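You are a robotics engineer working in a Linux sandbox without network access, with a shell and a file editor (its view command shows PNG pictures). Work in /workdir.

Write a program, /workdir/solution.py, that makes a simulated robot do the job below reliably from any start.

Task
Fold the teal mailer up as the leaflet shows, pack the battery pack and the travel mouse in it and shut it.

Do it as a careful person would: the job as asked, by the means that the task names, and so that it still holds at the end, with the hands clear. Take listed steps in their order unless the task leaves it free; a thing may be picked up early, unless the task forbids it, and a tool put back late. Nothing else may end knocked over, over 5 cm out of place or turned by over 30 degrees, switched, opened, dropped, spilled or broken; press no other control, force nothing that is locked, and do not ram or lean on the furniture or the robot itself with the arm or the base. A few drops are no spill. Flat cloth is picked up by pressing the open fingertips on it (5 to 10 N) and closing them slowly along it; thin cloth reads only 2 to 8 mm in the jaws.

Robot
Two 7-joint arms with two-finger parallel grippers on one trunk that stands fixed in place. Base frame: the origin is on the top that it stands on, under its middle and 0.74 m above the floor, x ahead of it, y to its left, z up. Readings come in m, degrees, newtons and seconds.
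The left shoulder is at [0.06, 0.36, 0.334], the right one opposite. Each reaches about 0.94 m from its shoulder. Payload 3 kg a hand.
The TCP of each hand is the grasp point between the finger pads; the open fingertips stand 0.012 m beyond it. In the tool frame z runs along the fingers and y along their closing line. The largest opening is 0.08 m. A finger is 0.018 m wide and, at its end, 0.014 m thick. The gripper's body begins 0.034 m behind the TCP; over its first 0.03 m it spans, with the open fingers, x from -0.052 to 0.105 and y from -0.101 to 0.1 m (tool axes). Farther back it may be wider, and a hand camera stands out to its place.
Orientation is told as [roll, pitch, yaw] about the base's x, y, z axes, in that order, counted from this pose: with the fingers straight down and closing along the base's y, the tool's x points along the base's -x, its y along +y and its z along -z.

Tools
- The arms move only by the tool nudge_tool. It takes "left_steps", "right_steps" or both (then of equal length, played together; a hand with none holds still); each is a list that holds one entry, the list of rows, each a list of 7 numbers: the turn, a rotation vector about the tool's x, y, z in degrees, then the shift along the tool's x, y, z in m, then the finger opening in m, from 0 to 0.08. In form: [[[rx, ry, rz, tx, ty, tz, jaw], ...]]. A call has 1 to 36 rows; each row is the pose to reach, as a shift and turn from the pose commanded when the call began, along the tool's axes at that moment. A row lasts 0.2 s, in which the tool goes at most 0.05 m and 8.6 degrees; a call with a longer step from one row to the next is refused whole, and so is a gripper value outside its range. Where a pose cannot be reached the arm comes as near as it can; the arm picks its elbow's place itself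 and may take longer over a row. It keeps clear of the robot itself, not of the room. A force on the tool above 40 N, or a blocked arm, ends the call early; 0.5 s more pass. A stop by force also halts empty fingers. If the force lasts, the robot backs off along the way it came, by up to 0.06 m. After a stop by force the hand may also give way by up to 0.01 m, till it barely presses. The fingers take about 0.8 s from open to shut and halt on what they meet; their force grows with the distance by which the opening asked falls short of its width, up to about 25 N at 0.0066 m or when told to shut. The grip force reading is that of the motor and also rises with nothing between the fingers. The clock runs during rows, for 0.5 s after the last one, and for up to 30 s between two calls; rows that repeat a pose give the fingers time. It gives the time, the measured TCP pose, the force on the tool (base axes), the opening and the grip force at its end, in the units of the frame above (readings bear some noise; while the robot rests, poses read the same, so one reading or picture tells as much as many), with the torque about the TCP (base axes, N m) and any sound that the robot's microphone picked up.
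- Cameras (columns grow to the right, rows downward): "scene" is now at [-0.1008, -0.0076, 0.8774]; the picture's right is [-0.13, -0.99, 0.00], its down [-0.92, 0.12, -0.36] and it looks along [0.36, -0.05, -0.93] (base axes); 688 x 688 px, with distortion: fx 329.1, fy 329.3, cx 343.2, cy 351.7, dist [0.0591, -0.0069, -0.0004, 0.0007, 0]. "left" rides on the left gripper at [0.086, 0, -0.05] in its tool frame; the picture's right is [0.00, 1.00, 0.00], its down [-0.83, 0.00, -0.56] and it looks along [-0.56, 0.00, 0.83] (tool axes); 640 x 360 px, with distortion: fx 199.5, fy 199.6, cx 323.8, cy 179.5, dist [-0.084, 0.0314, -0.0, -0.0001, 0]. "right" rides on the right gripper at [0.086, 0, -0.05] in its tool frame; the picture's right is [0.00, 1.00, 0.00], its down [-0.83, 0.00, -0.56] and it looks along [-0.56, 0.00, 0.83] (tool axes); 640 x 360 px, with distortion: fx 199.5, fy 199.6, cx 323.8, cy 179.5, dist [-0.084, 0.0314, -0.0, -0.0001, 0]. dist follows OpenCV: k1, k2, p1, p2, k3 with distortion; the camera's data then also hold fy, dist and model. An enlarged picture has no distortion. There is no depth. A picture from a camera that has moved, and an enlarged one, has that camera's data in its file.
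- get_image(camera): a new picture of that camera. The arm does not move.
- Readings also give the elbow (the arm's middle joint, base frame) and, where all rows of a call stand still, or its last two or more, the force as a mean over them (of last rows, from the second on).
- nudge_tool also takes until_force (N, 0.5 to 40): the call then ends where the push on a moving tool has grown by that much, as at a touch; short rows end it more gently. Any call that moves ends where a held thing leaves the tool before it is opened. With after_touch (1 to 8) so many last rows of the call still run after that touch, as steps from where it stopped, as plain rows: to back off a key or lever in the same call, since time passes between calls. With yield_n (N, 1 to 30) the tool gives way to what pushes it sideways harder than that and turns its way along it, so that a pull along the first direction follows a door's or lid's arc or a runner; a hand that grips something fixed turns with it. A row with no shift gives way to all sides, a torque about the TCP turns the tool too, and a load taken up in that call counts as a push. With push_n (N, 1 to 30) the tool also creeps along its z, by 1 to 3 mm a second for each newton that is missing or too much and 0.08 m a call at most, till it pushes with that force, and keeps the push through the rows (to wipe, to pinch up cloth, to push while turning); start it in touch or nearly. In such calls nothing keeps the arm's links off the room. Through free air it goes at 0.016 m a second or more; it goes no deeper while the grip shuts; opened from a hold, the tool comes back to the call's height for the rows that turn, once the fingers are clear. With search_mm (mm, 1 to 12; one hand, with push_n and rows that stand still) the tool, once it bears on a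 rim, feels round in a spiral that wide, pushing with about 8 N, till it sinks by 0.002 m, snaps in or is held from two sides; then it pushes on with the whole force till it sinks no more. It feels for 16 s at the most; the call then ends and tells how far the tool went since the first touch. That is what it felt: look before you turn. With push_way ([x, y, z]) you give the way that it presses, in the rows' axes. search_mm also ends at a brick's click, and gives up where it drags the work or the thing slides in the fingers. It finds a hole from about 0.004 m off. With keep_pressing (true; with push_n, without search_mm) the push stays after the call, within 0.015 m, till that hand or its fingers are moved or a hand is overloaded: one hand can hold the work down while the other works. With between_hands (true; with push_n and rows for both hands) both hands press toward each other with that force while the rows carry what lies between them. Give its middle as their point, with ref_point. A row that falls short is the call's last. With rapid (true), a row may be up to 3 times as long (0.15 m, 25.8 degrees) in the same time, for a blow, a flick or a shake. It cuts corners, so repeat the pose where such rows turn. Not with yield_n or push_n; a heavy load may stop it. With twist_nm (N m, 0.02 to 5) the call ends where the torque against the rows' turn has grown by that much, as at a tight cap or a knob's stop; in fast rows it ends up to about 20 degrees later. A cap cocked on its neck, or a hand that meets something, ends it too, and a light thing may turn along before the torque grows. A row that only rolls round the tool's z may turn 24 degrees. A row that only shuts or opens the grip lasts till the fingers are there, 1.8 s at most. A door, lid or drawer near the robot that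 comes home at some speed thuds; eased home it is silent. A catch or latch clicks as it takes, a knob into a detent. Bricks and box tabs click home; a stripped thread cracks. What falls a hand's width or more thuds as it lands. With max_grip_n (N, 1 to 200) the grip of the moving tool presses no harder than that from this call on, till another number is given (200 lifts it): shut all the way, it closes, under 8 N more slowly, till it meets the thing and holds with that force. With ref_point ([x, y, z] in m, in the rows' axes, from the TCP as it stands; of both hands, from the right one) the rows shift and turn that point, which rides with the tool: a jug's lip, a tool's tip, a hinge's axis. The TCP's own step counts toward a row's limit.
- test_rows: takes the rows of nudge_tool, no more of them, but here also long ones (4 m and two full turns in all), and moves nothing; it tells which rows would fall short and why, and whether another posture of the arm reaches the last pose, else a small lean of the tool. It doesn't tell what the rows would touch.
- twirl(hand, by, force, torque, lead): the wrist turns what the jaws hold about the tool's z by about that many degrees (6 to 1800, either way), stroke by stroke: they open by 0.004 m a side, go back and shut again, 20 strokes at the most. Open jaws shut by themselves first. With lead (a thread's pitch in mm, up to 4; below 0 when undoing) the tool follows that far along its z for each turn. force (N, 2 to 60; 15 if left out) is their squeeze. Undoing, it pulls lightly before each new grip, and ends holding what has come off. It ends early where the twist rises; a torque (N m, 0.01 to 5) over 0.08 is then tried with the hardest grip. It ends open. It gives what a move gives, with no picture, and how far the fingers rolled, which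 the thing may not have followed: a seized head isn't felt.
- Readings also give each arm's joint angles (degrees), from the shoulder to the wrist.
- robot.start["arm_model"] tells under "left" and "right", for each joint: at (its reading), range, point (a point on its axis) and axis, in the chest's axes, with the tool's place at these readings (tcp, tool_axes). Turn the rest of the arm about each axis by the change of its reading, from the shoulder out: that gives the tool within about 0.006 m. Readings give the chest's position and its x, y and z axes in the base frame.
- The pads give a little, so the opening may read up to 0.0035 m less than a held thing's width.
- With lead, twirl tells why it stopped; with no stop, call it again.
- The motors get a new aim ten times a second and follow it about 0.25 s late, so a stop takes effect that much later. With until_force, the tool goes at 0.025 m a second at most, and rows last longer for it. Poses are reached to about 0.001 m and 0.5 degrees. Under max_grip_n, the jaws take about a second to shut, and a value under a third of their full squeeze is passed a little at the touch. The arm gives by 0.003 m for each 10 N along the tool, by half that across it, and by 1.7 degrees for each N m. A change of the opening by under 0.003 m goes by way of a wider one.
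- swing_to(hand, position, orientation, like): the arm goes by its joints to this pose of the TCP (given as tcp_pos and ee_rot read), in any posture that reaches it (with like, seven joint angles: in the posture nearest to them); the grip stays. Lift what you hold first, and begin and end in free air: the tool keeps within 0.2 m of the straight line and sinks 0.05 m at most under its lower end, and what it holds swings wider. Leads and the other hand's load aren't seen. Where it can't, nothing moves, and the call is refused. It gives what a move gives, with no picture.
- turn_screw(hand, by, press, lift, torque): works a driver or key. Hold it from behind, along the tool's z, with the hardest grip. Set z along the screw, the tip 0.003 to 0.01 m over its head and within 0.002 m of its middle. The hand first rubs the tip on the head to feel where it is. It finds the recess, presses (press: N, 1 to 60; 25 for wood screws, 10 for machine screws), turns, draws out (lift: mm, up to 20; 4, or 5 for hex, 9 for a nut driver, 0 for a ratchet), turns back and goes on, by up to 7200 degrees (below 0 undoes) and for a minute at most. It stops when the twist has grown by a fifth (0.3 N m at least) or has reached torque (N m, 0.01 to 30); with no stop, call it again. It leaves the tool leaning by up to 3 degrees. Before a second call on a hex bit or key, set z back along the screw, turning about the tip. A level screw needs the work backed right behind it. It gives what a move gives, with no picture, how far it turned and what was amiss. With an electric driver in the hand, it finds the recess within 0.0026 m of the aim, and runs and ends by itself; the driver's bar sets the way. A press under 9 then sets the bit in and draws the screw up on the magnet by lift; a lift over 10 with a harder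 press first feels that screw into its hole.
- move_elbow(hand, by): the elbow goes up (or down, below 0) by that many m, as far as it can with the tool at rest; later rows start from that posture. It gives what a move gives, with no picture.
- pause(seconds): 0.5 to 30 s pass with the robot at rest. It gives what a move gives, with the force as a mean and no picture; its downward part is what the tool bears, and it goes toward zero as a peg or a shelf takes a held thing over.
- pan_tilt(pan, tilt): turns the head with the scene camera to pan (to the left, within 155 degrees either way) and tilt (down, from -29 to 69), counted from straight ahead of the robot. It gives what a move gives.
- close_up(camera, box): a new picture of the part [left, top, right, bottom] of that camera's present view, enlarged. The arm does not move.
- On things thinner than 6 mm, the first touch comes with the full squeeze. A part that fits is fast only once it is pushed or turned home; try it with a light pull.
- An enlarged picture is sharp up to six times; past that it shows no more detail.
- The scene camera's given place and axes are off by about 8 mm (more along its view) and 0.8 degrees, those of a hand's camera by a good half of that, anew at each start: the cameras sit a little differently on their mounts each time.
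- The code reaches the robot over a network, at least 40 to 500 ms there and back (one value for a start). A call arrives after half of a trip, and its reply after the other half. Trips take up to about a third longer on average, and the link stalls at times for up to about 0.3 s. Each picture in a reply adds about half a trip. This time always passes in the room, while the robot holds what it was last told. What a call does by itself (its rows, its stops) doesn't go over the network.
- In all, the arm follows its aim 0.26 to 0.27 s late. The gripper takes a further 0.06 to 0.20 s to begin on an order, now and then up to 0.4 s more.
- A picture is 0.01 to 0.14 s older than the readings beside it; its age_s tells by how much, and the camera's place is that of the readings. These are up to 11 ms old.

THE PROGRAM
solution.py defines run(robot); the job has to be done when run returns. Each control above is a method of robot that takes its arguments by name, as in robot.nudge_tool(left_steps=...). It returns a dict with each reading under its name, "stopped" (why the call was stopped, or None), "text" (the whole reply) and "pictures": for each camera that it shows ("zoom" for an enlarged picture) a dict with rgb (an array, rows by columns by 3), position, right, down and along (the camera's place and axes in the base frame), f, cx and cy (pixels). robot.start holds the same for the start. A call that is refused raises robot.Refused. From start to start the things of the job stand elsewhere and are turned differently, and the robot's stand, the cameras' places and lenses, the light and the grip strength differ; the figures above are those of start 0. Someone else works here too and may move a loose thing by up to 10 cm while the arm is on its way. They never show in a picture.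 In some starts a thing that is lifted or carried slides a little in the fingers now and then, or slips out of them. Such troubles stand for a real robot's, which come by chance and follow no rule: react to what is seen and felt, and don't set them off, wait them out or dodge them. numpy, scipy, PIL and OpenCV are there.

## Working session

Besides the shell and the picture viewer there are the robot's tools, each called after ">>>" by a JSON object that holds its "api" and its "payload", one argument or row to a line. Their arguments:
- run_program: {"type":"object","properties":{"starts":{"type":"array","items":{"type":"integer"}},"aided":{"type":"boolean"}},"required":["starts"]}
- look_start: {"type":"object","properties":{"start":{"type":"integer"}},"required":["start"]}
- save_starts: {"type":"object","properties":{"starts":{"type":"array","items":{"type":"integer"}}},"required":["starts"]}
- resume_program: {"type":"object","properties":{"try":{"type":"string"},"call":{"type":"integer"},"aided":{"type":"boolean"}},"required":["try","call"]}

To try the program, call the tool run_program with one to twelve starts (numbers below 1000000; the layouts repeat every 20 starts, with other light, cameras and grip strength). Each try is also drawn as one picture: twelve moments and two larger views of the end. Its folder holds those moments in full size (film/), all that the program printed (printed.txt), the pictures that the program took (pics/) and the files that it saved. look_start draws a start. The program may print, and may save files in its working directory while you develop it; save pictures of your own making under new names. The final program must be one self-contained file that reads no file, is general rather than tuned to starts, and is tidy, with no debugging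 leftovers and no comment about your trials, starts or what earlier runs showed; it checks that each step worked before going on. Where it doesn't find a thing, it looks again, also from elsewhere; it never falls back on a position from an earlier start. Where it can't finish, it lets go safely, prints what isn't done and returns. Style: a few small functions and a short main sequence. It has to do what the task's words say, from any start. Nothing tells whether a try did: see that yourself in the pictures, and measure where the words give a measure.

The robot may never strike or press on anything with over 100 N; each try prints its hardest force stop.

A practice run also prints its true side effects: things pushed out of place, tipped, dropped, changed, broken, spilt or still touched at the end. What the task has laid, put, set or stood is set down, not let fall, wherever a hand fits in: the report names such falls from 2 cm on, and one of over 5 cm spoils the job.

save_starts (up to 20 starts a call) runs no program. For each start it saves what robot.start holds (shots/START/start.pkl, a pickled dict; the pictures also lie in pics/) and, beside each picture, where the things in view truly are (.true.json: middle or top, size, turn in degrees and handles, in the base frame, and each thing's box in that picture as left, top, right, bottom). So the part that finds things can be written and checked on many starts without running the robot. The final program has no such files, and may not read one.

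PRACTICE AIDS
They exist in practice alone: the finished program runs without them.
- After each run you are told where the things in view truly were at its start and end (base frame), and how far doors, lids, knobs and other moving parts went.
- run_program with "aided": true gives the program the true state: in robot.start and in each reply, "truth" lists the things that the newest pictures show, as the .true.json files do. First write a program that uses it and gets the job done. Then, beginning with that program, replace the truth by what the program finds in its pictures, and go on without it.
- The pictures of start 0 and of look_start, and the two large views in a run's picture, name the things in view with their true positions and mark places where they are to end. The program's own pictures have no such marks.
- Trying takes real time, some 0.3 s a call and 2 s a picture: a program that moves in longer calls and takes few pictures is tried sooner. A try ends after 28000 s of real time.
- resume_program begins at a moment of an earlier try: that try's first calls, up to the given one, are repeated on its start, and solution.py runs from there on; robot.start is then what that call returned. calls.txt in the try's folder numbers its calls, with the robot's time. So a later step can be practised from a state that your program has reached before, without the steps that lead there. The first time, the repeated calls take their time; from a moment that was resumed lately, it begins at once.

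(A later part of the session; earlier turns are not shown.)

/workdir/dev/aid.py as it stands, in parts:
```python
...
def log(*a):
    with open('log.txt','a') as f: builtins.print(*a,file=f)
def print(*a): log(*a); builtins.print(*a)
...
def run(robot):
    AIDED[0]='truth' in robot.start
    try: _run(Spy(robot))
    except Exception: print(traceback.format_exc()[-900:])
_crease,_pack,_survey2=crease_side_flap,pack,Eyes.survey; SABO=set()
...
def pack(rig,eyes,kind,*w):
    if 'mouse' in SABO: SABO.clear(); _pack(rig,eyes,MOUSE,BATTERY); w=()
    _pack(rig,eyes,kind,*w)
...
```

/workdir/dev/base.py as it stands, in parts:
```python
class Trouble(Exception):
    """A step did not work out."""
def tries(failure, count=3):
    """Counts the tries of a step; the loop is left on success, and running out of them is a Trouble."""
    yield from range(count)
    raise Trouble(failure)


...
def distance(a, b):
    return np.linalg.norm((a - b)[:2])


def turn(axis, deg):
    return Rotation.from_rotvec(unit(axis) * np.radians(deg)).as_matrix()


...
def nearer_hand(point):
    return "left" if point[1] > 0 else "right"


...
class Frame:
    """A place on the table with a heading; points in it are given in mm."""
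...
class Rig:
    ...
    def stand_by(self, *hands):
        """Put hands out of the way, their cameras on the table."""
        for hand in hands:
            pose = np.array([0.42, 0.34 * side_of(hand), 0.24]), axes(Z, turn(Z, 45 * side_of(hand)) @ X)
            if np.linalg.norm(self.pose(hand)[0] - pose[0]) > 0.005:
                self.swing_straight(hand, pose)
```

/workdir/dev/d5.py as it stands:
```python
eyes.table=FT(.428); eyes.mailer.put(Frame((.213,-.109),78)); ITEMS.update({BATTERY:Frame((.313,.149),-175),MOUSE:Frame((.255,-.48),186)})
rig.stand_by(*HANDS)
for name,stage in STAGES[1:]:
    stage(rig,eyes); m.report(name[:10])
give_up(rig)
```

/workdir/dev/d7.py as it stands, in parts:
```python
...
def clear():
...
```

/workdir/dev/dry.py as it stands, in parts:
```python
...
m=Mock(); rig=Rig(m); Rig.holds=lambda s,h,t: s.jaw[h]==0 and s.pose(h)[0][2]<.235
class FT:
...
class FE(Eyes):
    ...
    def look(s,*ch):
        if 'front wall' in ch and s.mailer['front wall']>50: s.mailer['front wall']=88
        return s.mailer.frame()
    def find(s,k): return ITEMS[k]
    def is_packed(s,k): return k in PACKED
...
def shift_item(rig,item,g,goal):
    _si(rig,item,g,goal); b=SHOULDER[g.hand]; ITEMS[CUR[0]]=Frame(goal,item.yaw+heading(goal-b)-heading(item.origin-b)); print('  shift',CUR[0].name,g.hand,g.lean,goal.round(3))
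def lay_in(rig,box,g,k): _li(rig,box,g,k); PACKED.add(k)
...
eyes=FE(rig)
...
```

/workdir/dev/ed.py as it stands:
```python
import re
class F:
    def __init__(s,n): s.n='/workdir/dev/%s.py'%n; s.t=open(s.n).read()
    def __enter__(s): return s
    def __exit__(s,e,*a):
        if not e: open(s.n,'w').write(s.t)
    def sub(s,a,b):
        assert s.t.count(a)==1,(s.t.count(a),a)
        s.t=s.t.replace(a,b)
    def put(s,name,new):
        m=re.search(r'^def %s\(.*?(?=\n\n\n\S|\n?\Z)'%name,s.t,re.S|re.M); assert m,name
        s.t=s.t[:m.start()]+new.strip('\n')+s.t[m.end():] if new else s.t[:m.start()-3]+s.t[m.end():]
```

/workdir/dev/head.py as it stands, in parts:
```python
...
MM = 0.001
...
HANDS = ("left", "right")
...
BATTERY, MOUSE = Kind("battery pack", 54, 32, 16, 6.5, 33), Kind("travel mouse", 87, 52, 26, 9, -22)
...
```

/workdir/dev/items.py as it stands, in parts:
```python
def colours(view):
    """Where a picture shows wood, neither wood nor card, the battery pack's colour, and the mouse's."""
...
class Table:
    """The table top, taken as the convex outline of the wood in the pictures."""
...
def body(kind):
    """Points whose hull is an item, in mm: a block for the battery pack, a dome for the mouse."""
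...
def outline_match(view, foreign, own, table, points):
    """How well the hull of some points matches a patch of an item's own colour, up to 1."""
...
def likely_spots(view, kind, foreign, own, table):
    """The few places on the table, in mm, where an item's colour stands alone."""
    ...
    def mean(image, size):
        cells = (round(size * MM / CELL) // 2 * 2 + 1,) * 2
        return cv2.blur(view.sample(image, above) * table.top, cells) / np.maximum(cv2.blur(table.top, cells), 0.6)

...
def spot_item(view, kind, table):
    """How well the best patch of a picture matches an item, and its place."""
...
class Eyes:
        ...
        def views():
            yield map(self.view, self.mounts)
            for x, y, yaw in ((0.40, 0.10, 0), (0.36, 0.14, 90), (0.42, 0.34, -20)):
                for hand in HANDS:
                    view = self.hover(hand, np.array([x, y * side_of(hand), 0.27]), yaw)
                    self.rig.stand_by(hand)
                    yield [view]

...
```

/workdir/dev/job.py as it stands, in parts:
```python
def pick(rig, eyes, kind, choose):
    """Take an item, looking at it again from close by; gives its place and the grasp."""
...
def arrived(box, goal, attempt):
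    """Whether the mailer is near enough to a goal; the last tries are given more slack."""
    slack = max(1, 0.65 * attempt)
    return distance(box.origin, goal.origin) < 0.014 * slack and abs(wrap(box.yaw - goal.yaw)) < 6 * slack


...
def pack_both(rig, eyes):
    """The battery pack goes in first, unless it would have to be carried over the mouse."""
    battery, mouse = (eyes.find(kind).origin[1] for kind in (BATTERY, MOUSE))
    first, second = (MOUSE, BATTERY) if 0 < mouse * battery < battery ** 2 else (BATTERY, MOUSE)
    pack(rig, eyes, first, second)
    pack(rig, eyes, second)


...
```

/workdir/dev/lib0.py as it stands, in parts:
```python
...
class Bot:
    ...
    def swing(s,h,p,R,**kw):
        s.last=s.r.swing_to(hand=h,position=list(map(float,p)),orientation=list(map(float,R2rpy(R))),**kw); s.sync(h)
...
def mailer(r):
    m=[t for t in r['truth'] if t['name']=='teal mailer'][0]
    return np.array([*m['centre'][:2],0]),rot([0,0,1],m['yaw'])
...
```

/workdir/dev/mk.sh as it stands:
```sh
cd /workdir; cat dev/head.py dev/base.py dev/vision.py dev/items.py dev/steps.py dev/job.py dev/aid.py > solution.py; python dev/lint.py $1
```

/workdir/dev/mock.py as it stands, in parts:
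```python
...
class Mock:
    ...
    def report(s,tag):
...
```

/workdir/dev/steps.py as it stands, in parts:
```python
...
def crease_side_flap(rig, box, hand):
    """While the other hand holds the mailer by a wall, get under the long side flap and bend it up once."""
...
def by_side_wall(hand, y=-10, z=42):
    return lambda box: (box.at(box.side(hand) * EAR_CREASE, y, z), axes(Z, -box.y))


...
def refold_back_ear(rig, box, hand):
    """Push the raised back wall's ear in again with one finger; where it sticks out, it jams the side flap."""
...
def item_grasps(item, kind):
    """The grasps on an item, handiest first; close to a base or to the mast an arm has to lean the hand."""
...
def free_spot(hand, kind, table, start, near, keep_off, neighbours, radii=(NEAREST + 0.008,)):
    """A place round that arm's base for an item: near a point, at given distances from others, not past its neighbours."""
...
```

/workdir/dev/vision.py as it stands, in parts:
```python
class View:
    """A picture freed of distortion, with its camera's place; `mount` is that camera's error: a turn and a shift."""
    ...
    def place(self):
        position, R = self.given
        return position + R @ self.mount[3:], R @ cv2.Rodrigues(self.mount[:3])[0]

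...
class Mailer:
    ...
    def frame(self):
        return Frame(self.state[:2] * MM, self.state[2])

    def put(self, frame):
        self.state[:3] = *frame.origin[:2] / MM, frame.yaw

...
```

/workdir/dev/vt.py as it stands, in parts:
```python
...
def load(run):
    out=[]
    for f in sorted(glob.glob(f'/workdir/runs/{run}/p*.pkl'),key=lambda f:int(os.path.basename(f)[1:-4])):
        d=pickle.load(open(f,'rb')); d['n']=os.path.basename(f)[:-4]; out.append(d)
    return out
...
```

```bash
cd /workdir && sed -i 's/the last tries are given more slack/later attempts get more slack/' dev/job.py && sh dev/mk.sh && cat > dev/d9.py <<'E'
for x in (.356,.40):
    eyes.table=FT(x+.072); eyes.mailer.put(Frame((x,0),-90)); box=eyes.mailer.frame()
    rig.stand_by(*HANDS); rig.swing('left',by_side_wall('left')(box)); crease_side_flap(rig,box,'right'); m.report('crease')
    refold_back_ear(rig,box,'right'); m.report('refold'); crease_side_flap(rig,box,'right'); m.report('crease')
E
timeout 500 python dev/dry.py dev/d9.py | tail -14 | cut -c1-220; timeout 500 python dev/dry.py dev/d5.py | tail -22 | cut -c1-200
```

```text
lint ok 1856 lines
crease     t  29 n11 | l err0 q4<159 q5 -0..0 q6 9..46 q7 -132..44 ey0.36 | r err0 q4<169 q5 -0..99 q6 27..47 q7 -132..39 ey0.37 gap78
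refold     t  47 n15 | r err0 q4<154 q5 137..163 q6 -2..12 q7 -126..-95 ey0.31 gap15
crease     t  67 n23 | l err0 q4<157 q5 -0..0 q6 9..16 q7 44..44 ey0.27 | r err0 q4<169 q5 72..99 q6 27..47 q7 4..39 ey0.37 gap72
crease     t  96 n34 | l err0 q4<159 q5 -0..0 q6 12..46 q7 -132..40 ey0.36 | r err0 q4<161 q5 -0..94 q6 29..47 q7 -132..42 ey0.36 gap78
refold     t 114 n38 | r err4 q4<168 q5 -35..9 q6 -32..-16 q7 19..54 ey0.34 gap15
crease     t 134 n46 | l err0 q4<151 q5 -0..0 q6 12..18 q7 40..40 ey0.27 | r err0 q4<161 q5 71..94 q6 29..47 q7 9..42 ey0.36 gap72
  shift battery pack left 0 [0.386 0.291 0.   ]
clearing t t  24 n11 | l err0 q4<169 q5 0..6 q6 -2..46 q7 -132..45 ey0.36 | r err0 q4<159 q5 -0..-0 q6 46..46 q7 -132..-132 ey0.36 gap1000
the front  t 140 n42 | l err0 q4<161 q5 0..45 q6 3..67 q7 -132..39 ey0.36 | r err0 q4<167 q5 -8..45 q6 -16..89 q7 -132..111 ey0.36 gap22
the ears   t 254 n83 | l err0 q4<168 q5 -45..3 q6 3..47 q7 -133..-6 ey0.40 | r err0 q4<168 q5 -45..10 q6 3..47 q7 -133..4 ey0.40 gap15
the back w t 414 n147 | l err0 q4<156 q5 -8..49 q6 8..89 q7 -124..35 ey0.36 | r err0 q4<168 q5 -86..0 q6 -2..68 q7 -133..7 ey0.45 gap6
the right  t 527 n194 | l err0 q4<169 q5 -5..29 q6 4..50 q7 -132..43 ey0.41 | r err0 q4<170 q5 -26..99 q6 5..53 q7 -132..64 ey0.47 gap8
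  shift travel mouse right 24 [ 0.364 -0.225  0.   ]
packing th t 593 n221 | l err0 q4<171 q5 -21..5 q6 -1..46 q7 -132..68 ey0.36 | r err0 q4<171 q5 -37..14 q6 -1..46 q7 -132..52 ey0.43 gap170
the left w t 636 n235 | l err0 q4<159 q5 0..104 q6 46..66 q7 -132..27 ey0.36 | r err0 q4<163 q5 -74..-0 q6 8..46 q7 -132..33 ey0.36 gap73
the tuck a t 697 n256 | l err0 q4<163 q5 -74..0 q6 8..46 q7 -132..33 ey0.36 | r err0 q4<169 q5 -0..163 q6 32..76 q7 -132..62 ey0.40 gap23
shutting t t 766 n275 | l err0 q4<161 q5 0..107 q6 46..78 q7 -132..7 ey0.36 | r err0 q4<159 q5 -36..19 q6 12..69 q7 -132..-1 ey0.36 gap41
```

```bash
cd /workdir && cat > /tmp/t.py <<'E'
import pickle,glob,json,numpy as np
from PIL import Image
exec(''.join(open('/workdir/dev/%s.py'%f).read() for f in ('head','base','vision','items')))
st=pickle.load(open('runs/084_start86/stage6.pkl','rb')); tb=Table.__new__(Table); tb.__dict__.update(st[3])
for n in ('444_right','449_right','455_right','461_right','442_scene'):
    j=json.load(open(f'runs/084_start86/pics/{n}.json')); j['rgb']=np.array(Image.open(f'runs/084_start86/pics/{n}.png'))[...,:3]
    m,f=spot_item(View(j,st[2][n[4:]]),BATTERY,tb); print(n,round(m,2),f.origin.round(3),round(f.yaw))
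E
python /tmp/t.py; cat dev/vision.py | sed -n 1,234p
```

```text
444_right 0.47 [ 0.364 -0.426  0.   ] 26
449_right 0.51 [ 0.362 -0.439  0.   ] -12
455_right 0.48 [0.24  0.304 0.   ] 32
461_right 0.47 [ 0.363 -0.428  0.   ] 14
442_scene 0.47 [ 0.367 -0.433  0.   ] -7


class View:
    """A picture freed of distortion, with its camera's place; `mount` is that camera's error: a turn and a shift."""

    def __init__(self, picture, mount):
        self.mount = mount
        self.given = picture["position"], np.column_stack([picture["right"], picture["down"], picture["along"]])
        self.lens = np.array([[picture["f"], 0, picture["cx"]], [0, picture.get("fy", picture["f"]), picture["cy"]], [0, 0, 1]])
        rgb = cv2.undistort(picture["rgb"], self.lens, np.array(picture.get("dist", np.zeros(5))))
        self.rgb = cv2.GaussianBlur(rgb.astype(np.float32), (0, 0), 0.6)
        red, green, blue = np.moveaxis(self.rgb, 2, 0)
        self.cyan = (green + blue) / 2 - red
        self.teal = self.cyan / (red + green + blue + 15)

    def place(self):
        position, R = self.given
        return position + R @ self.mount[3:], R @ cv2.Rodrigues(self.mount[:3])[0]

    def project(self, points):
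        position, R = self.place()
        seen = (points - position) @ R @ self.lens.T
        return seen[..., :2] / np.maximum(seen[..., 2:], 0.005)

    def on_level(self, pixels, height):
        """The points at that height which these pixels show."""
        position, R = self.place()
        rays = np.c_[pixels, np.ones(len(pixels))] @ np.linalg.inv(self.lens).T @ R.T
        return position + rays * (height - position[2]) / np.minimum(rays[:, 2:], -0.01)

    def sample(self, image, pixels):
        return cv2.remap(image, pixels.astype(np.float32), None, cv2.INTER_LINEAR)


def panels():
    """The blank's panels: name, parent, the way from its crease into it, and its outline, starting at the crease."""
    def mirrored(half):
        return half + [(-x, y) for x, y in half[::-1]]

    def both_edges(half):
        return half + [(x, -y) for x, y in half[::-1]]

    ear = [(87.5, 57.5), (134, 57.5), (137.8, 61.5), (137.8, 96), (112.5, 109.6), (87.5, 111.2)]
    wing = [(80, 116), (88, 117.5), (96, 121), (104, 127), (112, 135.5), (121, 146), (129.7, 160.5), (129.7, 194), (80, 211.5)]
    corner = [(53 + 22 * cos(a), 249 + 22 * sin(a)) for a in (0, 22, 45, 68, 90)]
    found = [("floor", None, Y, mirrored([(90.7, -54), (90.7, 54)])),
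             ("front wall", "floor", -Y, mirrored([(87.5, -54), (87.5, -112.8), (11, -112.8), (5.5, -102.8)])),
             ("back wall", "floor", Y, mirrored([(87.5, 54), (87.5, 113)])),
             ("lid", "back wall", Y, mirrored([(80, 113), (80, 218)])),
             ("tuck", "lid", Y, mirrored([(75, 218), *corner]))]
    for side, s in (("left", -1), ("right", 1)):
        for name, parent, outline in (("front ear", "front wall", [(x, -y) for x, y in ear]),
                                      ("back ear", "back wall", ear),
                                      ("wing", "lid", wing),
                                      ("outer wall", "floor", both_edges([(90.7, 55.3), (150, 55.3)])),
                                      ("wall top", f"{side} outer wall", both_edges([(150, 51.7), (156.5, 51.7)])),
                                      ("inner wall", f"{side} wall top", both_edges([(156.5, 49.9), (214.3, 49.9)]))):
            found.append((f"{side} {name}", parent, s * X, [(s * x, y) for x, y in outline]))
    return found


class Mailer:
    """The mailer as hinged panels. Its state is x and y in mm, its heading, and the angle of each crease."""

    def __init__(self):
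        self.names, parents, self.outs, outlines = zip(*panels())
        self.parents = [self.names.index(name) if name else None for name in parents]
        self.outlines = [np.c_[outline, np.full(len(outline), CARD / 2)] for outline in outlines]
        self.state = np.zeros(2 + len(self.names))
        self.loose = np.ones(len(self.names) - 1, bool)
        self.chart = np.full((600, 600), -1, np.int16)
        marks = []
        for index, outline in enumerate(self.outlines):
            corners = outline[:, :2].astype(np.float32)
            cv2.fillPoly(self.chart, [np.round(corners + 300).astype(np.int32)], index)
            for start, end in zip(outline, np.roll(outline, -1, 0)):
                outward = unit(np.cross(end - start, Z)) * np.sign(cv2.contourArea(corners, True))
                count = int(np.linalg.norm(end - start) / 4)
                marks += [(index, start + (end - start) * (i + 0.5) / count, outward) for i in range(count)]
        self.owner, self.marks, self.outward = map(np.array, zip(*marks))
        beyond, parents = self.panel_at(self.marks + self.outward), np.array([-2, *self.parents[1:], -2])
        self.crease = np.where(parents[self.owner] == beyond, self.owner, np.where(parents[beyond] == self.owner, beyond, 0))

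    def panel_at(self, points):
        column, row = np.clip(points + 300.5, 0, 599).astype(int).T[:2]
        return self.chart[row, column]

    def __getitem__(self, name):
        return self.state[2 + self.names.index(name)]

    def __setitem__(self, name, angle):
        self.state[2 + self.names.index(name)] = angle

    def expect(self, angles):
        for name, angle in angles.items():
            self[name] = angle

    def frame(self):
        return Frame(self.state[:2] * MM, self.state[2])

    def put(self, frame):
        self.state[:3] = *frame.origin[:2] / MM, frame.yaw

    def unfolded(self, state):
        """For each panel, the turn and the shift that take it from the flat blank to where it is, in mm."""
        folds = Rotation.from_rotvec(np.vstack([Z, np.cross(self.outs[1:], Z)]) * state[2:, None], degrees=True).as_matrix()
        turns, shifts = [folds[0]], [np.r_[state[:2], 0]]
        for fold, parent, outline in zip(folds[1:], self.parents[1:], self.outlines[1:]):
            turns.append(turns[parent] @ fold)
            shifts.append(shifts[parent] + (turns[parent] - turns[-1]) @ outline[0])
        return np.array(turns), np.array(shifts)

    def placed(self, state, owner, points):
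        turns, shifts = self.unfolded(state)
        return (np.einsum("nij,nj->ni", turns[owner], points) + shifts[owner]) * MM

    def in_sight(self, view):
        """The outline's marks on the faces that a camera sees, unless another panel hides them."""
        turns, shifts = self.unfolded(self.state)
        eyes = np.einsum("nji,nj->ni", turns, view.place()[0] / MM - shifts)
        marks = self.marks + np.outer(np.sign(eyes[self.owner, 2]), Z * CARD / 2)
        points = self.placed(self.state, self.owner, marks) / MM
        sight = unit_rows(eyes[self.owner] - marks)
        clear = (np.abs(sight[:, 2]) > 0.15) & ((self.crease == 0) | (self.state[2 + self.crease] > 25))
        for index, eye in enumerate(eyes):
            there = (points - shifts[index]) @ turns[index]
            part = (CARD / 2 - there[:, 2]) / (eye[2] - there[:, 2])
            met = self.panel_at(there + part[:, None] * (eye - there))
            clear &= (met != index) | (part < 0.003) | (part > 1) | (self.owner == index)
        return self.owner[clear], marks[clear], self.outward[clear]

    def edges(self, view, within):
        """For each mark in sight, the nearest end of the teal across its edge, if there is one within so many mm."""
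        owner, marks, outward = self.in_sight(view)
        points, beside, along = (self.placed(self.state, owner, marks + by) for by in (0, outward, np.cross(outward, Z)))
        pixels = view.project(points)
        across = unit_rows(view.project(along) - pixels)[:, ::-1] * (1, -1)
        across *= np.sign(np.sum(across * (view.project(beside) - pixels), 1))[:, None]
        scale = view.lens[0, 0] * MM / np.linalg.norm(points - view.place()[0], axis=1)
        offsets = np.arange(-24, 25)
        lines = pixels[:, None] + across[:, None] * offsets[:, None]
        cyan, teal = view.sample(view.cyan, lines), view.sample(view.teal, lines)
        drop = np.roll(cyan, 1, 1) - np.roll(cyan, -1, 1)
        before, after, inside = np.roll(drop, 1, 1), np.roll(drop, -1, 1), np.roll(teal, 2, 1)
        ends = (drop > before) & (drop >= after) & (drop > 4) & (inside > TEAL) & (inside - np.roll(teal, -2, 1) > 0.1)
        ends &= np.abs(offsets) < np.minimum(within * scale + 1.5, 22)[:, None]
        rows, best = np.arange(len(marks)), np.argmin(np.where(ends, np.abs(offsets), 99), 1)
        peak = ((before - after) / np.minimum(before + after - 2 * drop, -1e-3) / 2)[rows, best]
        level = np.sum(across * pixels, 1) + offsets[best] + peak
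        found = ends[rows, best] & np.all((pixels > 25) & (pixels < np.array(view.teal.shape[::-1]) - 25), 1)
        return Edges(view, *(a[found] for a in (owner, marks, across, level, 1 / np.hypot(0.6, 0.6 * scale))))

    def misses(self, state, edges):
        pixels = edges.view.project(self.placed(state, edges.owner, edges.marks))
        return (np.sum(edges.across * pixels, 1) - edges.level) * edges.weight

    def fit(self, views, slack, mounts=()):
        """Move the state, each part within its slack, till the outline lies on the edges in the pictures.

        Cameras whose mounts are given are calibrated along with it."""
        free = np.flatnonzero(slack)
        spread = np.concatenate([slack[free], *[MOUNT_ERROR] * len(mounts)])
        prior = np.r_[self.state[free], np.zeros(6 * len(mounts))]
        values = np.concatenate([self.state[free], *mounts])

        def misses(values):
            self.state[free] = values[:len(free)]
            for mount, value in zip(mounts, values[len(free):].reshape(-1, 6)):
                mount[:] = value
            return np.concatenate([self.misses(self.state, edges) for edges in found])

        for within in (16, 12, 8, 5, 3, 2, 2):
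            found = [self.edges(view, within) for view in views]
            slopes = np.column_stack([misses(values + change / 100) for change in np.diag(spread)])
            now = misses(values)
            slopes, step = (slopes - now[:, None]) * 100, np.zeros(len(values))
            for _ in range(5):
                trust = 0.2 / (1 + ((now + slopes @ step) / (within / 2)) ** 2)
                step = np.linalg.solve(slopes.T * trust @ slopes + np.eye(len(step)),
                                       (prior - values) / spread - slopes.T * trust @ now)
            values = values + step * spread
            misses(values)

    def support(self, view):
        """The share of the outline in sight that lies on an edge in a picture."""
        return len(self.edges(view, 1).owner) / max(1, len(self.in_sight(view)[0]))

    def misfit(self, view):
        """By how many square mm the silhouette misses the teal in a picture; card that may be hidden counts less."""
        scale = view.lens[0, 0] * MM / np.linalg.norm(self.frame().origin - view.place()[0])
        shadow, teal, rim = self.shadow(view, np.asarray, view.teal.shape), view.teal > TEAL, np.ones((2 * round(2 * scale) + 1,) * 2)
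        return (np.sum(teal > cv2.dilate(shadow, rim)) + np.sum(teal < cv2.erode(shadow, rim)) * 0.15) / scale ** 2

    def scan(self, views, name):
        """Set a panel to the angle that suits the pictures best; where they don't tell, to the one expected."""
        def matched(angle):
            self[name] = angle
            seen = sum(len(self.edges(view, 0.8).owner) - self.misfit(view) / 35 for view in views)
            return seen - min(abs(angle - expected), 30) * 0.4

        expected = self[name]
        self[name] = max(range(-28, 130, 4), key=matched)

    def follow(self, views, changed):
        """Fit the state to new pictures; gives the support in the first of them."""
        for scanned in (changed, ()):
            self.fit(views, np.r_[8, 8, 3, np.where(np.abs(self.state[3:]) > 3, 5, 2) * self.loose])
            for name in scanned:
                self.scan(views, name)
        return self.support(views[0])

    def lock(self, angles):
        """Note that some panels are held at these angles for good."""
        self.expect(angles)
        self.loose[[self.names.index(name) - 1 for name in angles]] = False

    def shadow(self, view, to_pixels, shape):
        """The mailer's silhouette, drawn where a function puts its corners."""
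        image = np.zeros(shape, np.uint8)
        for turned, shift, outline in zip(*self.unfolded(self.state), self.outlines):
            cv2.fillPoly(image, [np.round(to_pixels(view.project((outline @ turned.T + shift) * MM))).astype(np.int32)], 1)
        return image

    def search(self, view):
        """Find the mailer, folded as far as it is, anywhere on the table; in doubt, turned as it was."""
        teal = (view.sample(view.teal, view.project(TABLE_GRID)) > TEAL).astype(np.float32)
        teal, best, was = cv2.copyMakeBorder(teal, 100, 100, 100, 100, cv2.BORDER_CONSTANT), (0, 0, 0), self.state[2]
        for yaw in range(0, 360, 3):
            self.put(Frame(PIVOT, yaw))
            shape = self.shadow(view, lambda p: (view.on_level(p, 0) - PIVOT)[:, 1::-1] / CELL + 100, (201, 201))
            scores = cv2.matchTemplate(teal, 2.0 * shape.astype(np.float32) - cv2.dilate(shape, np.ones((9, 9))), cv2.TM_CCORR)
            best = max(best, (scores.max() / shape.sum() - abs(wrap(yaw - was)) / 1500, scores.argmax(), yaw))
        self.put(Frame(TABLE_GRID.reshape(-1, 3)[best[1]], best[2]))
        return best[0]
```

```bash
cd /workdir && cat > /tmp/e.py <<'E'
import sys; sys.path.insert(0,'dev')
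from ed import F
with F('items') as f:
    f.sub('''        sightings = []
        for batch in views():
            sightings += [spot_item(view, kind, self.table) for view in batch]
            match, item = max(sightings, key=lambda sighting: sighting[0])
            if match > 0.6:
                break
        if match < 0.4:
            raise Trouble(f"the {kind.name} was not found")
        return item
''','''        for batch in views():
            match, item = max((spot_item(view, kind, self.table) for view in batch), key=lambda found: found[0])
            if match > 0.6:
                return item
        raise Trouble(f"the {kind.name} was not found")
''')
    f.put('spot_item','''def spot_item(view, kind, table):
    """How well the best patch of a picture matches an item, lying flat or propped up on something, and its place."""
    seen = colours(view)
    own = seen.pale if kind is MOUSE else seen.orange

    def mismatch(place, shape):
        return -outline_match(view, seen.foreign, own, table, (shape @ turn(Z, place[2]).T + (*place[:2], 0)) * MM)

    def fit(guess, pitch):
        shape = body(kind) @ turn(Y, pitch).T
        return minimize(mismatch, guess, (shape - (shape[:, 0].mean(), 0, shape[:, 2].min()),), "Nelder-Mead", tol=0.3,
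                        options={"initial_simplex": guess + np.diag([8, 8, 25, 0])[:, :3]})

    spots = likely_spots(view, kind, seen.foreign, own, table)
    best = min((fit(spot + Z * yaw, 0) for spot in spots for yaw in (0, 60, 120)), key=lambda found: found.fun)
    if 0.3 < -best.fun < 0.6:
        best = min(best, *(fit(best.x + Z * yaw, 28) for yaw in range(0, 360, 45)), key=lambda found: found.fun)
    return -best.fun, Frame(best.x[:2] * MM, best.x[2])
''')
with F('job') as f:
    f.sub('''    for attempt in tries(f"the {kind.name} could not be taken", 7):''','''    for _ in tries(f"the {kind.name} could not be taken", 7):''')
    f.sub('below = match > 0.5 - 0.04 * attempt and','below = match > 0.5 and')
with F('steps') as f: f.sub('*point, -1, 20, 16)','*point, -1, 10, 16)')
with F('aid') as f: f.sub('*p,-1,20,16)','*p,-1,10,16)')
E
python /tmp/e.py; sh dev/mk.sh; python /tmp/t.py;  timeout 500 python dev/dry.py dev/d9.py | grep refold | cut -c1-220; ls dev/*.py | tr '\n' ' '
```

```text
lint ok 1857 lines
444_right 0.54 [ 0.364 -0.426  0.   ] 205
449_right 0.6 [ 0.364 -0.427  0.   ] 204
455_right 0.48 [0.24  0.304 0.   ] 32
461_right 0.54 [ 0.364 -0.426  0.   ] 200
442_scene 0.47 [ 0.361 -0.428  0.   ] 190
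refold     t  47 n15 | r err0 q4<165 q5 70..123 q6 3..8 q7 -81..-28 ey0.32 gap14
refold     t 114 n38 | r err0 q4<159 q5 62..108 q6 2..8 q7 -71..-25 ey0.32 gap14
dev/aid.py dev/aid0.py dev/base.py dev/crop.py dev/curl.py dev/d1.py dev/d2.py dev/d3.py dev/d4.py dev/d5.py dev/d6.py dev/d7.py dev/d8.py dev/d9.py dev/dry.py dev/e1.py dev/e2.py dev/ed.py dev/final.py dev/fing.py dev/head.py dev/hold.py dev/items.py dev/items_080.py dev/job.py dev/job_072.py dev/job_079.py dev/job_080.py dev/job_081.py dev/kin.py dev/lib0.py dev/lidstat.py dev/lint.py dev/mock.py dev/mont.py dev/moved.py dev/parts.py dev/parts_old3.py dev/pinchstat.py dev/r.py dev/r_full.py dev/rect.py dev/rs.py dev/sol_072.py dev/sol_079.py dev/sol_080.py dev/sol_081.py dev/sol_084.py dev/steps.py dev/steps_072.py dev/steps_079.py dev/steps_080.py dev/steps_081b.py dev/steps_old1.py dev/steps_old2.py dev/steps_old3.py dev/t1.py dev/top.py dev/v1.py dev/v10.py dev/v11.py dev/v12.py dev/v13.py dev/v14.py dev/v15.py dev/v16.py dev/v17.py dev/v18.py dev/v19.py dev/v2.py dev/v3.py dev/v4.py dev/v5.py dev/v6.py dev/v7.py dev/v8.py dev/v9.py dev/vhead.py dev/vision.py dev/vt.py dev/x1.py dev/x2.py dev/x3.py dev/x4.py 
```

```bash
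cd /workdir && cat > /tmp/e.py <<'E'
import sys,re; sys.path.insert(0,'dev')
from ed import F
with F('items') as f:
    f.put('spot_item','''def spot_item(view, kind, table):
    """How well the best patch of a picture matches an item, lying flat or propped up on something, and its place."""
    seen = colours(view)
    own = seen.pale if kind is MOUSE else seen.orange

    def fit(guess, pitch=0, allowance=1.0):
        def mismatch(place):
            return -allowance * outline_match(view, seen.foreign, own, table, (shape @ turn(Z, place[2]).T + (*place[:2], 0)) * MM)

        shape = body(kind) @ turn(Y, pitch).T
        shape -= shape[:, 0].mean(), 0, shape[:, 2].min()
        return minimize(mismatch, guess, method="Nelder-Mead", tol=0.3,
                        options={"initial_simplex": guess + np.diag([8, 8, 25, 0])[:, :3]})

    spots = likely_spots(view, kind, seen.foreign, own, table)
    best = min((fit(spot + Z * yaw) for spot in spots for yaw in (0, 60, 120)), key=lambda found: found.fun)
    if 0.3 < -best.fun < 0.6:
        best = min(best, *(fit(best.x + Z * yaw, 28, 1.15) for yaw in range(0, 360, 45)), key=lambda found: found.fun)
    return -best.fun, Frame(best.x[:2] * MM, best.x[2])
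''')
with F('job') as f:
    f.put('pack','''def pack(rig, eyes, kind, neighbours):
    """Put an item in or, if it can't be taken upright by its long sides, shift it beside the mailer."""
    def choose(item):
        grasps = [grasp for grasp in item_grasps(item, kind) if grasp.hand == nearer_hand(item.origin)]
        return [grasp for grasp in grasps if not grasp.lean and grasp.width == kind.width] or grasps

    item, grasp = pick(rig, eyes, kind, choose)
    if grasp.lean or grasp.width != kind.width:
        middle = eyes.mailer.frame().origin
        shift_item(rig, item, grasp, free_spot(grasp.hand, kind, eyes.table, item.origin, middle, [(middle, 0.21)], neighbours))
    else:
        lay_in(rig, eyes.look(), grasp, kind)
''')
    f.put('pack_both','''def pack_both(rig, eyes):
    """The battery pack goes in first, unless it lies against the mouse or would have to be carried over it."""
    waiting = BATTERY, MOUSE
    for _ in tries("the items could not be packed", 12):
        eyes.look()
        waiting = [kind for kind in waiting if not eyes.is_packed(kind)]
        if not waiting:
            return
        places = [eyes.find(kind).origin for kind in waiting]
        if 0 < places[0][1] * places[-1][1] < places[0][1] ** 2 or distance(places[0], places[-1]) < 0.08:
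            pack(rig, eyes, waiting[-1], places[:-1])
        else:
            pack(rig, eyes, waiting[0], places[1:])
''')
with F('aid') as f: f.sub('''def pack(rig,eyes,kind,*w):
    if 'mouse' in SABO: SABO.clear(); _pack(rig,eyes,MOUSE,BATTERY); w=()
    _pack(rig,eyes,kind,*w)''','''def pack(rig,eyes,kind,w):
    if 'mouse' in SABO and w and kind is BATTERY: kind,w=MOUSE,[eyes.find(BATTERY).origin]
    _pack(rig,eyes,kind,w)''')
E
python /tmp/e.py; sh dev/mk.sh; python /tmp/t.py; timeout 500 python dev/dry.py dev/d5.py | grep -i 'shift\|pack\|err[1-9]\|Error' | cut -c1-200; cat dev/vt.py | head -40
```

```text
lint ok 1860 lines
444_right 0.62 [ 0.364 -0.426  0.   ] 205
449_right 0.69 [ 0.364 -0.427  0.   ] 204
455_right 0.48 [0.24  0.304 0.   ] 32
461_right 0.62 [ 0.364 -0.426  0.   ] 200
442_scene 0.54 [ 0.361 -0.428  0.   ] 190
  shift battery pack left 0 [0.386 0.291 0.   ]
  shift travel mouse right 24 [ 0.364 -0.225  0.   ]
packing th t 593 n221 | l err0 q4<171 q5 -21..5 q6 -1..46 q7 -132..68 ey0.36 | r err0 q4<171 q5 -37..14 q6 -1..46 q7 -132..52 ey0.43 gap170
"""offline perception harness"""
import sys,glob,pickle,time,os
os.environ['OMP_NUM_THREADS']='1'; os.environ['OPENBLAS_NUM_THREADS']='1'
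exec(''.join(open('/workdir/dev/%s.py'%f).read() for f in ('head','base','vision','items')))
cv2.setNumThreads(1)
from PIL import Image
np.set_printoptions(precision=2,suppress=True,linewidth=200)
a=open('/workdir/dev/aid.py').read(); exec(a[a.index('PARTS='):a.index('def note')])
NAME=lambda k:k.replace('lid wing','wing').replace('tuck flap','tuck')
def tangles(d): return {NAME(t['name'][12:]):t['now'] for t in d['truth'] if 'now' in t and 'mailer' in t['name']}
def load(run):
    out=[]
    for f in sorted(glob.glob(f'/workdir/runs/{run}/p*.pkl'),key=lambda f:int(os.path.basename(f)[1:-4])):
        d=pickle.load(open(f,'rb')); d['n']=os.path.basename(f)[:-4]; out.append(d)
    return out
def views(d,mounts,cams=None): return [View(p,mounts['scene' if c=='zoom' else c]) for c,p in d['pictures'].items() if not cams or c in cams]
def err(M,d):
    t=true_box(d); f=M.frame(); return np.r_[t.local(f.origin)[:2],wrap(f.yaw-t.yaw)]
def calibrate(D):
    mounts={c:np.zeros(6) for c in ('scene','left','right')}; M=Mailer()
    sc=M.search(views(D[0],mounts,['scene'])[0]); e0=err(M,D[0])
    V=[v for d in D[1:6] for v in views(d,mounts)]+views(D[0],mounts,['left','right'])
    slack=np.zeros(19); slack[:3]=10,10,3
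    n=M.fit(V,slack,list(mounts.values())); return M,mounts,sc,e0,n,V
def draw(M,v,zoom=1):
    im=cv2.resize(np.clip(v.rgb*1.3,0,255).astype(np.uint8),None,fx=zoom,fy=zoom,interpolation=cv2.INTER_CUBIC)
    o,m,_=M.in_sight(v); P=lambda p:tuple(np.round((p+.5)*zoom-.5).astype(int))
    for p in v.project(M.placed(M.state,o,m)): cv2.circle(im,P(np.clip(p,-9999,9999)),1,(255,0,0),-1)
    e=M.edges(v,2)
    for p in v.project(M.placed(M.state,e.owner,e.marks)): cv2.circle(im,P(p),1,(255,255,0),-1)
    return im
```

```bash
cd /workdir && nproc && cat > dev/v20.py <<'E'
exec(open('/workdir/dev/vt.py').read())
import re
from multiprocessing import Pool
def one(run):
    out=[]; st=pickle.load(open(run+'/stage1.pkl','rb')); tb=Table.__new__(Table); tb.__dict__.update(st[3])
    names=re.findall(r'find (p\d+)',open(run+'/log.txt').read())
    for n in {names[0],names[-1]}:
        d=pickle.load(open(f'{run}/{n}.pkl','rb')); T={t['name']:t for t in d['truth']}
        for kind in (BATTERY,MOUSE):
            if kind.name not in T: continue
            r=[]
            for v in views(d,st[2]):
                m,f=spot_item(v,kind,tb); r.append((m,distance(f.origin,np.array(T[kind.name]['centre']))))
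            out.append((run[-11:],n,kind.name,max([m for m,e in r if e<.03]+[0]),max([m for m,e in r if e>=.03]+[0])))
    return out
with Pool(4) as p: R=sum(p.map(one,sorted(glob.glob('/workdir/runs/08[14]_start*'))),[])
print(len(R))
for r in sorted(R,key=lambda r:-r[4])[:8]: print(r[:3],'true %.2f false %.2f'%r[3:])
E
time python dev/v20.py
```

```text
2
multiprocessing.pool.RemoteTraceback: 
"""
Traceback (most recent call last):
  File "/workdir/dev/v20.py", line 8, in one
    d=pickle.load(open(f'{run}/{n}.pkl','rb')); T={t['name']:t for t in d['truth']}
                  ~~~~^^^^^^^^^^^^^^^^^^^^^^^
FileNotFoundError: [Errno 2] No such file or directory: '/workdir/runs/081_start54/p01.pkl'
"""

The above exception was the direct cause of the following exception:

Traceback (most recent call last):
  File "/workdir/dev/v20.py", line 16, in <module>
    with Pool(4) as p: R=sum(p.map(one,sorted(glob.glob('/workdir/runs/08[14]_start*'))),[])
                             ~~~~~^^^^^^^^^^^^^^^^^^^^^^^^^^^^^^^^^^^^^^^^^^^^^^^^^^^^^^
FileNotFoundError: [Errno 2] No such file or directory: '/workdir/runs/081_start54/p01.pkl'

real	0m25.873s
user	0m49.741s
sys	0m1.049s
```

```bash
cd /workdir && sed -i "s|    for n in {names\[0\],names\[-1\]}:|    for n in [n for n in {names[0],names[-1]} if os.path.exists(f'{run}/{n}.pkl')]:|" dev/v20.py && time python dev/v20.py; df -h /workdir | tail -1
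```

```text
92
('081_start77', 'p78', 'travel mouse') true 0.88 false 0.74
('081_start58', 'p76', 'travel mouse') true 0.87 false 0.72
('081_start45', 'p01', 'travel mouse') true 0.88 false 0.71
('084_start45', 'p01', 'travel mouse') true 0.88 false 0.69
('081_start77', 'p01', 'travel mouse') true 0.91 false 0.69
('084_start72', 'p77', 'travel mouse') true 0.88 false 0.67
('084_start82', 'p01', 'travel mouse') true 0.87 false 0.67
('084_start88', 'p05', 'travel mouse') true 0.91 false 0.67
/dev/vda        252G   15G   67G  19% /
real	0m27.051s
user	0m52.268s
sys	0m0.992s
```

```bash
cd /workdir && cat > /tmp/e.py <<'E'
import sys,re; sys.path.insert(0,'dev')
from ed import F
with F('items') as f:
    f.sub('    if 0.3 < -best.fun < 0.6:\n','    if kind is BATTERY and 0.3 < -best.fun < 0.6:     # it may lie propped up on something\n')
    f.sub('matches an item, lying flat or propped up on something, and','matches an item, and')
E
python /tmp/e.py; sh dev/mk.sh; cat >> dev/v20.py <<'E'
print()
for r in sorted([r for r in R if 'batt' in r[2]],key=lambda r:-r[4])[:4]+sorted(R,key=lambda r:r[3]-r[4])[:8]: print(r[:3],'true %.2f false %.2f'%r[3:])
E
python dev/v20.py | tail -20; cp solution.py dev/sol_085.py
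```

```text
lint ok 1860 lines
('084_start95', 'p05', 'travel mouse') true 0.78 false 0.53
('084_start86', 'p81', 'travel mouse') true 0.74 false 0.53
('081_start66', 'p96', 'travel mouse') true 0.85 false 0.52
('081_start77', 'p78', 'battery pack') true 0.56 false 0.50
('084_start45', 'p01', 'travel mouse') true 0.88 false 0.48
('084_start82', 'p01', 'travel mouse') true 0.87 false 0.48
('081_start69', 'p01', 'travel mouse') true 0.88 false 0.48

('081_start77', 'p01', 'battery pack') true 0.74 false 0.55
('081_start77', 'p78', 'battery pack') true 0.56 false 0.50
('081_start62', 'p01', 'battery pack') true 0.76 false 0.47
('084_start93', 'p01', 'battery pack') true 0.76 false 0.47
('081_start77', 'p78', 'battery pack') true 0.56 false 0.50
('084_start87', 'p76', 'battery pack') true 0.54 false 0.43
('081_start69', 'p79', 'battery pack') true 0.55 false 0.44
('084_start93', 'p78', 'battery pack') true 0.54 false 0.41
('084_start45', 'p76', 'battery pack') true 0.55 false 0.38
('081_start77', 'p01', 'battery pack') true 0.74 false 0.55
('084_start86', 'p81', 'travel mouse') true 0.74 false 0.53
('081_start54', 'p84', 'battery pack') true 0.49 false 0.26
```

```bash
cd /workdir && cat > /tmp/e.py <<'E'
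import sys,re; sys.path.insert(0,'dev')
from ed import F
with F('items') as f:
    f.sub('    if kind is BATTERY and 0.3 < -best.fun < 0.6:     # it may lie propped up on something\n','    if propped and 0.3 < -best.fun < 0.6:\n')
    f.sub('''def spot_item(view, kind, table):
    """How well the best patch of a picture matches an item, and its place."""''','''def spot_item(view, kind, table, propped):
    """How well the best patch of a picture matches an item, flat or, if allowed, propped up; and its place."""''')
    f.sub('''        for batch in views():
            match, item = max((spot_item(view, kind, self.table) for view in batch), key=lambda found: found[0])
            if match > 0.6:
                return item
''','''        for propped in (False, kind is BATTERY):
            for batch in views():
                match, item = max((spot_item(view, kind, self.table, propped) for view in batch), key=lambda found: found[0])
                if match > 0.6:
                    return item
''')
with F('job') as f: f.sub('kind, eyes.table)\n        twist','kind, eyes.table, kind is BATTERY)\n        twist')
E
python /tmp/e.py; sh dev/mk.sh; grep -n 'spot_item' dev/dry.py dev/mock.py solution.py | cut -c1-160; timeout 500 python dev/dry.py dev/d5.py 2>&1 | tail -5 | cut -c1-160; cp solution.py dev/sol_085.py
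```

```text
lint ok 1861 lines
dev/dry.py:19:def spot_item(v,k,t): CUR[0]=k; return 1,ITEMS[k]
solution.py:617:def spot_item(view, kind, table, propped):
solution.py:706:                match, item = max((spot_item(view, kind, self.table, propped) for view in batch), key=lambda found: found[0])
solution.py:1440:        match, close = spot_item(eyes.view(hand), kind, eyes.table, kind is BATTERY)
    ~~~~^^^^^^^^^^^^^^^^^^^^^^^^^^
  File "<string>", line 4, in <module>
  File "<string>", line 1467, in clear_work_area
  File "<string>", line 1440, in pick
TypeError: spot_item() takes 3 positional arguments but 4 were given
```

```bash
cd /workdir && sed -i 's/def spot_item(v,k,t):/def spot_item(v,k,t,p=0):/' dev/dry.py && timeout 500 python dev/dry.py dev/d5.py 2>&1 | tail -5 | cut -c1-160; cmp solution.py dev/sol_085.py
```

```text
  shift travel mouse right 24 [ 0.364 -0.225  0.   ]
packing th t 593 n221 | l err0 q4<171 q5 -21..5 q6 -1..46 q7 -132..68 ey0.36 | r err0 q4<171 q5 -37..14 q6 -1..46 q7 -132..52 ey0.43 gap170
the left w t 636 n235 | l err0 q4<159 q5 0..104 q6 46..66 q7 -132..27 ey0.36 | r err0 q4<163 q5 -74..-0 q6 8..46 q7 -132..33 ey0.36 gap73
the tuck a t 697 n256 | l err0 q4<163 q5 -74..0 q6 8..46 q7 -132..33 ey0.36 | r err0 q4<169 q5 -0..163 q6 32..76 q7 -132..62 ey0.40 gap23
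shutting t t 766 n275 | l err0 q4<161 q5 0..107 q6 46..78 q7 -132..7 ey0.36 | r err0 q4<159 q5 -36..19 q6 12..69 q7 -132..-1 ey0.36 gap41
```

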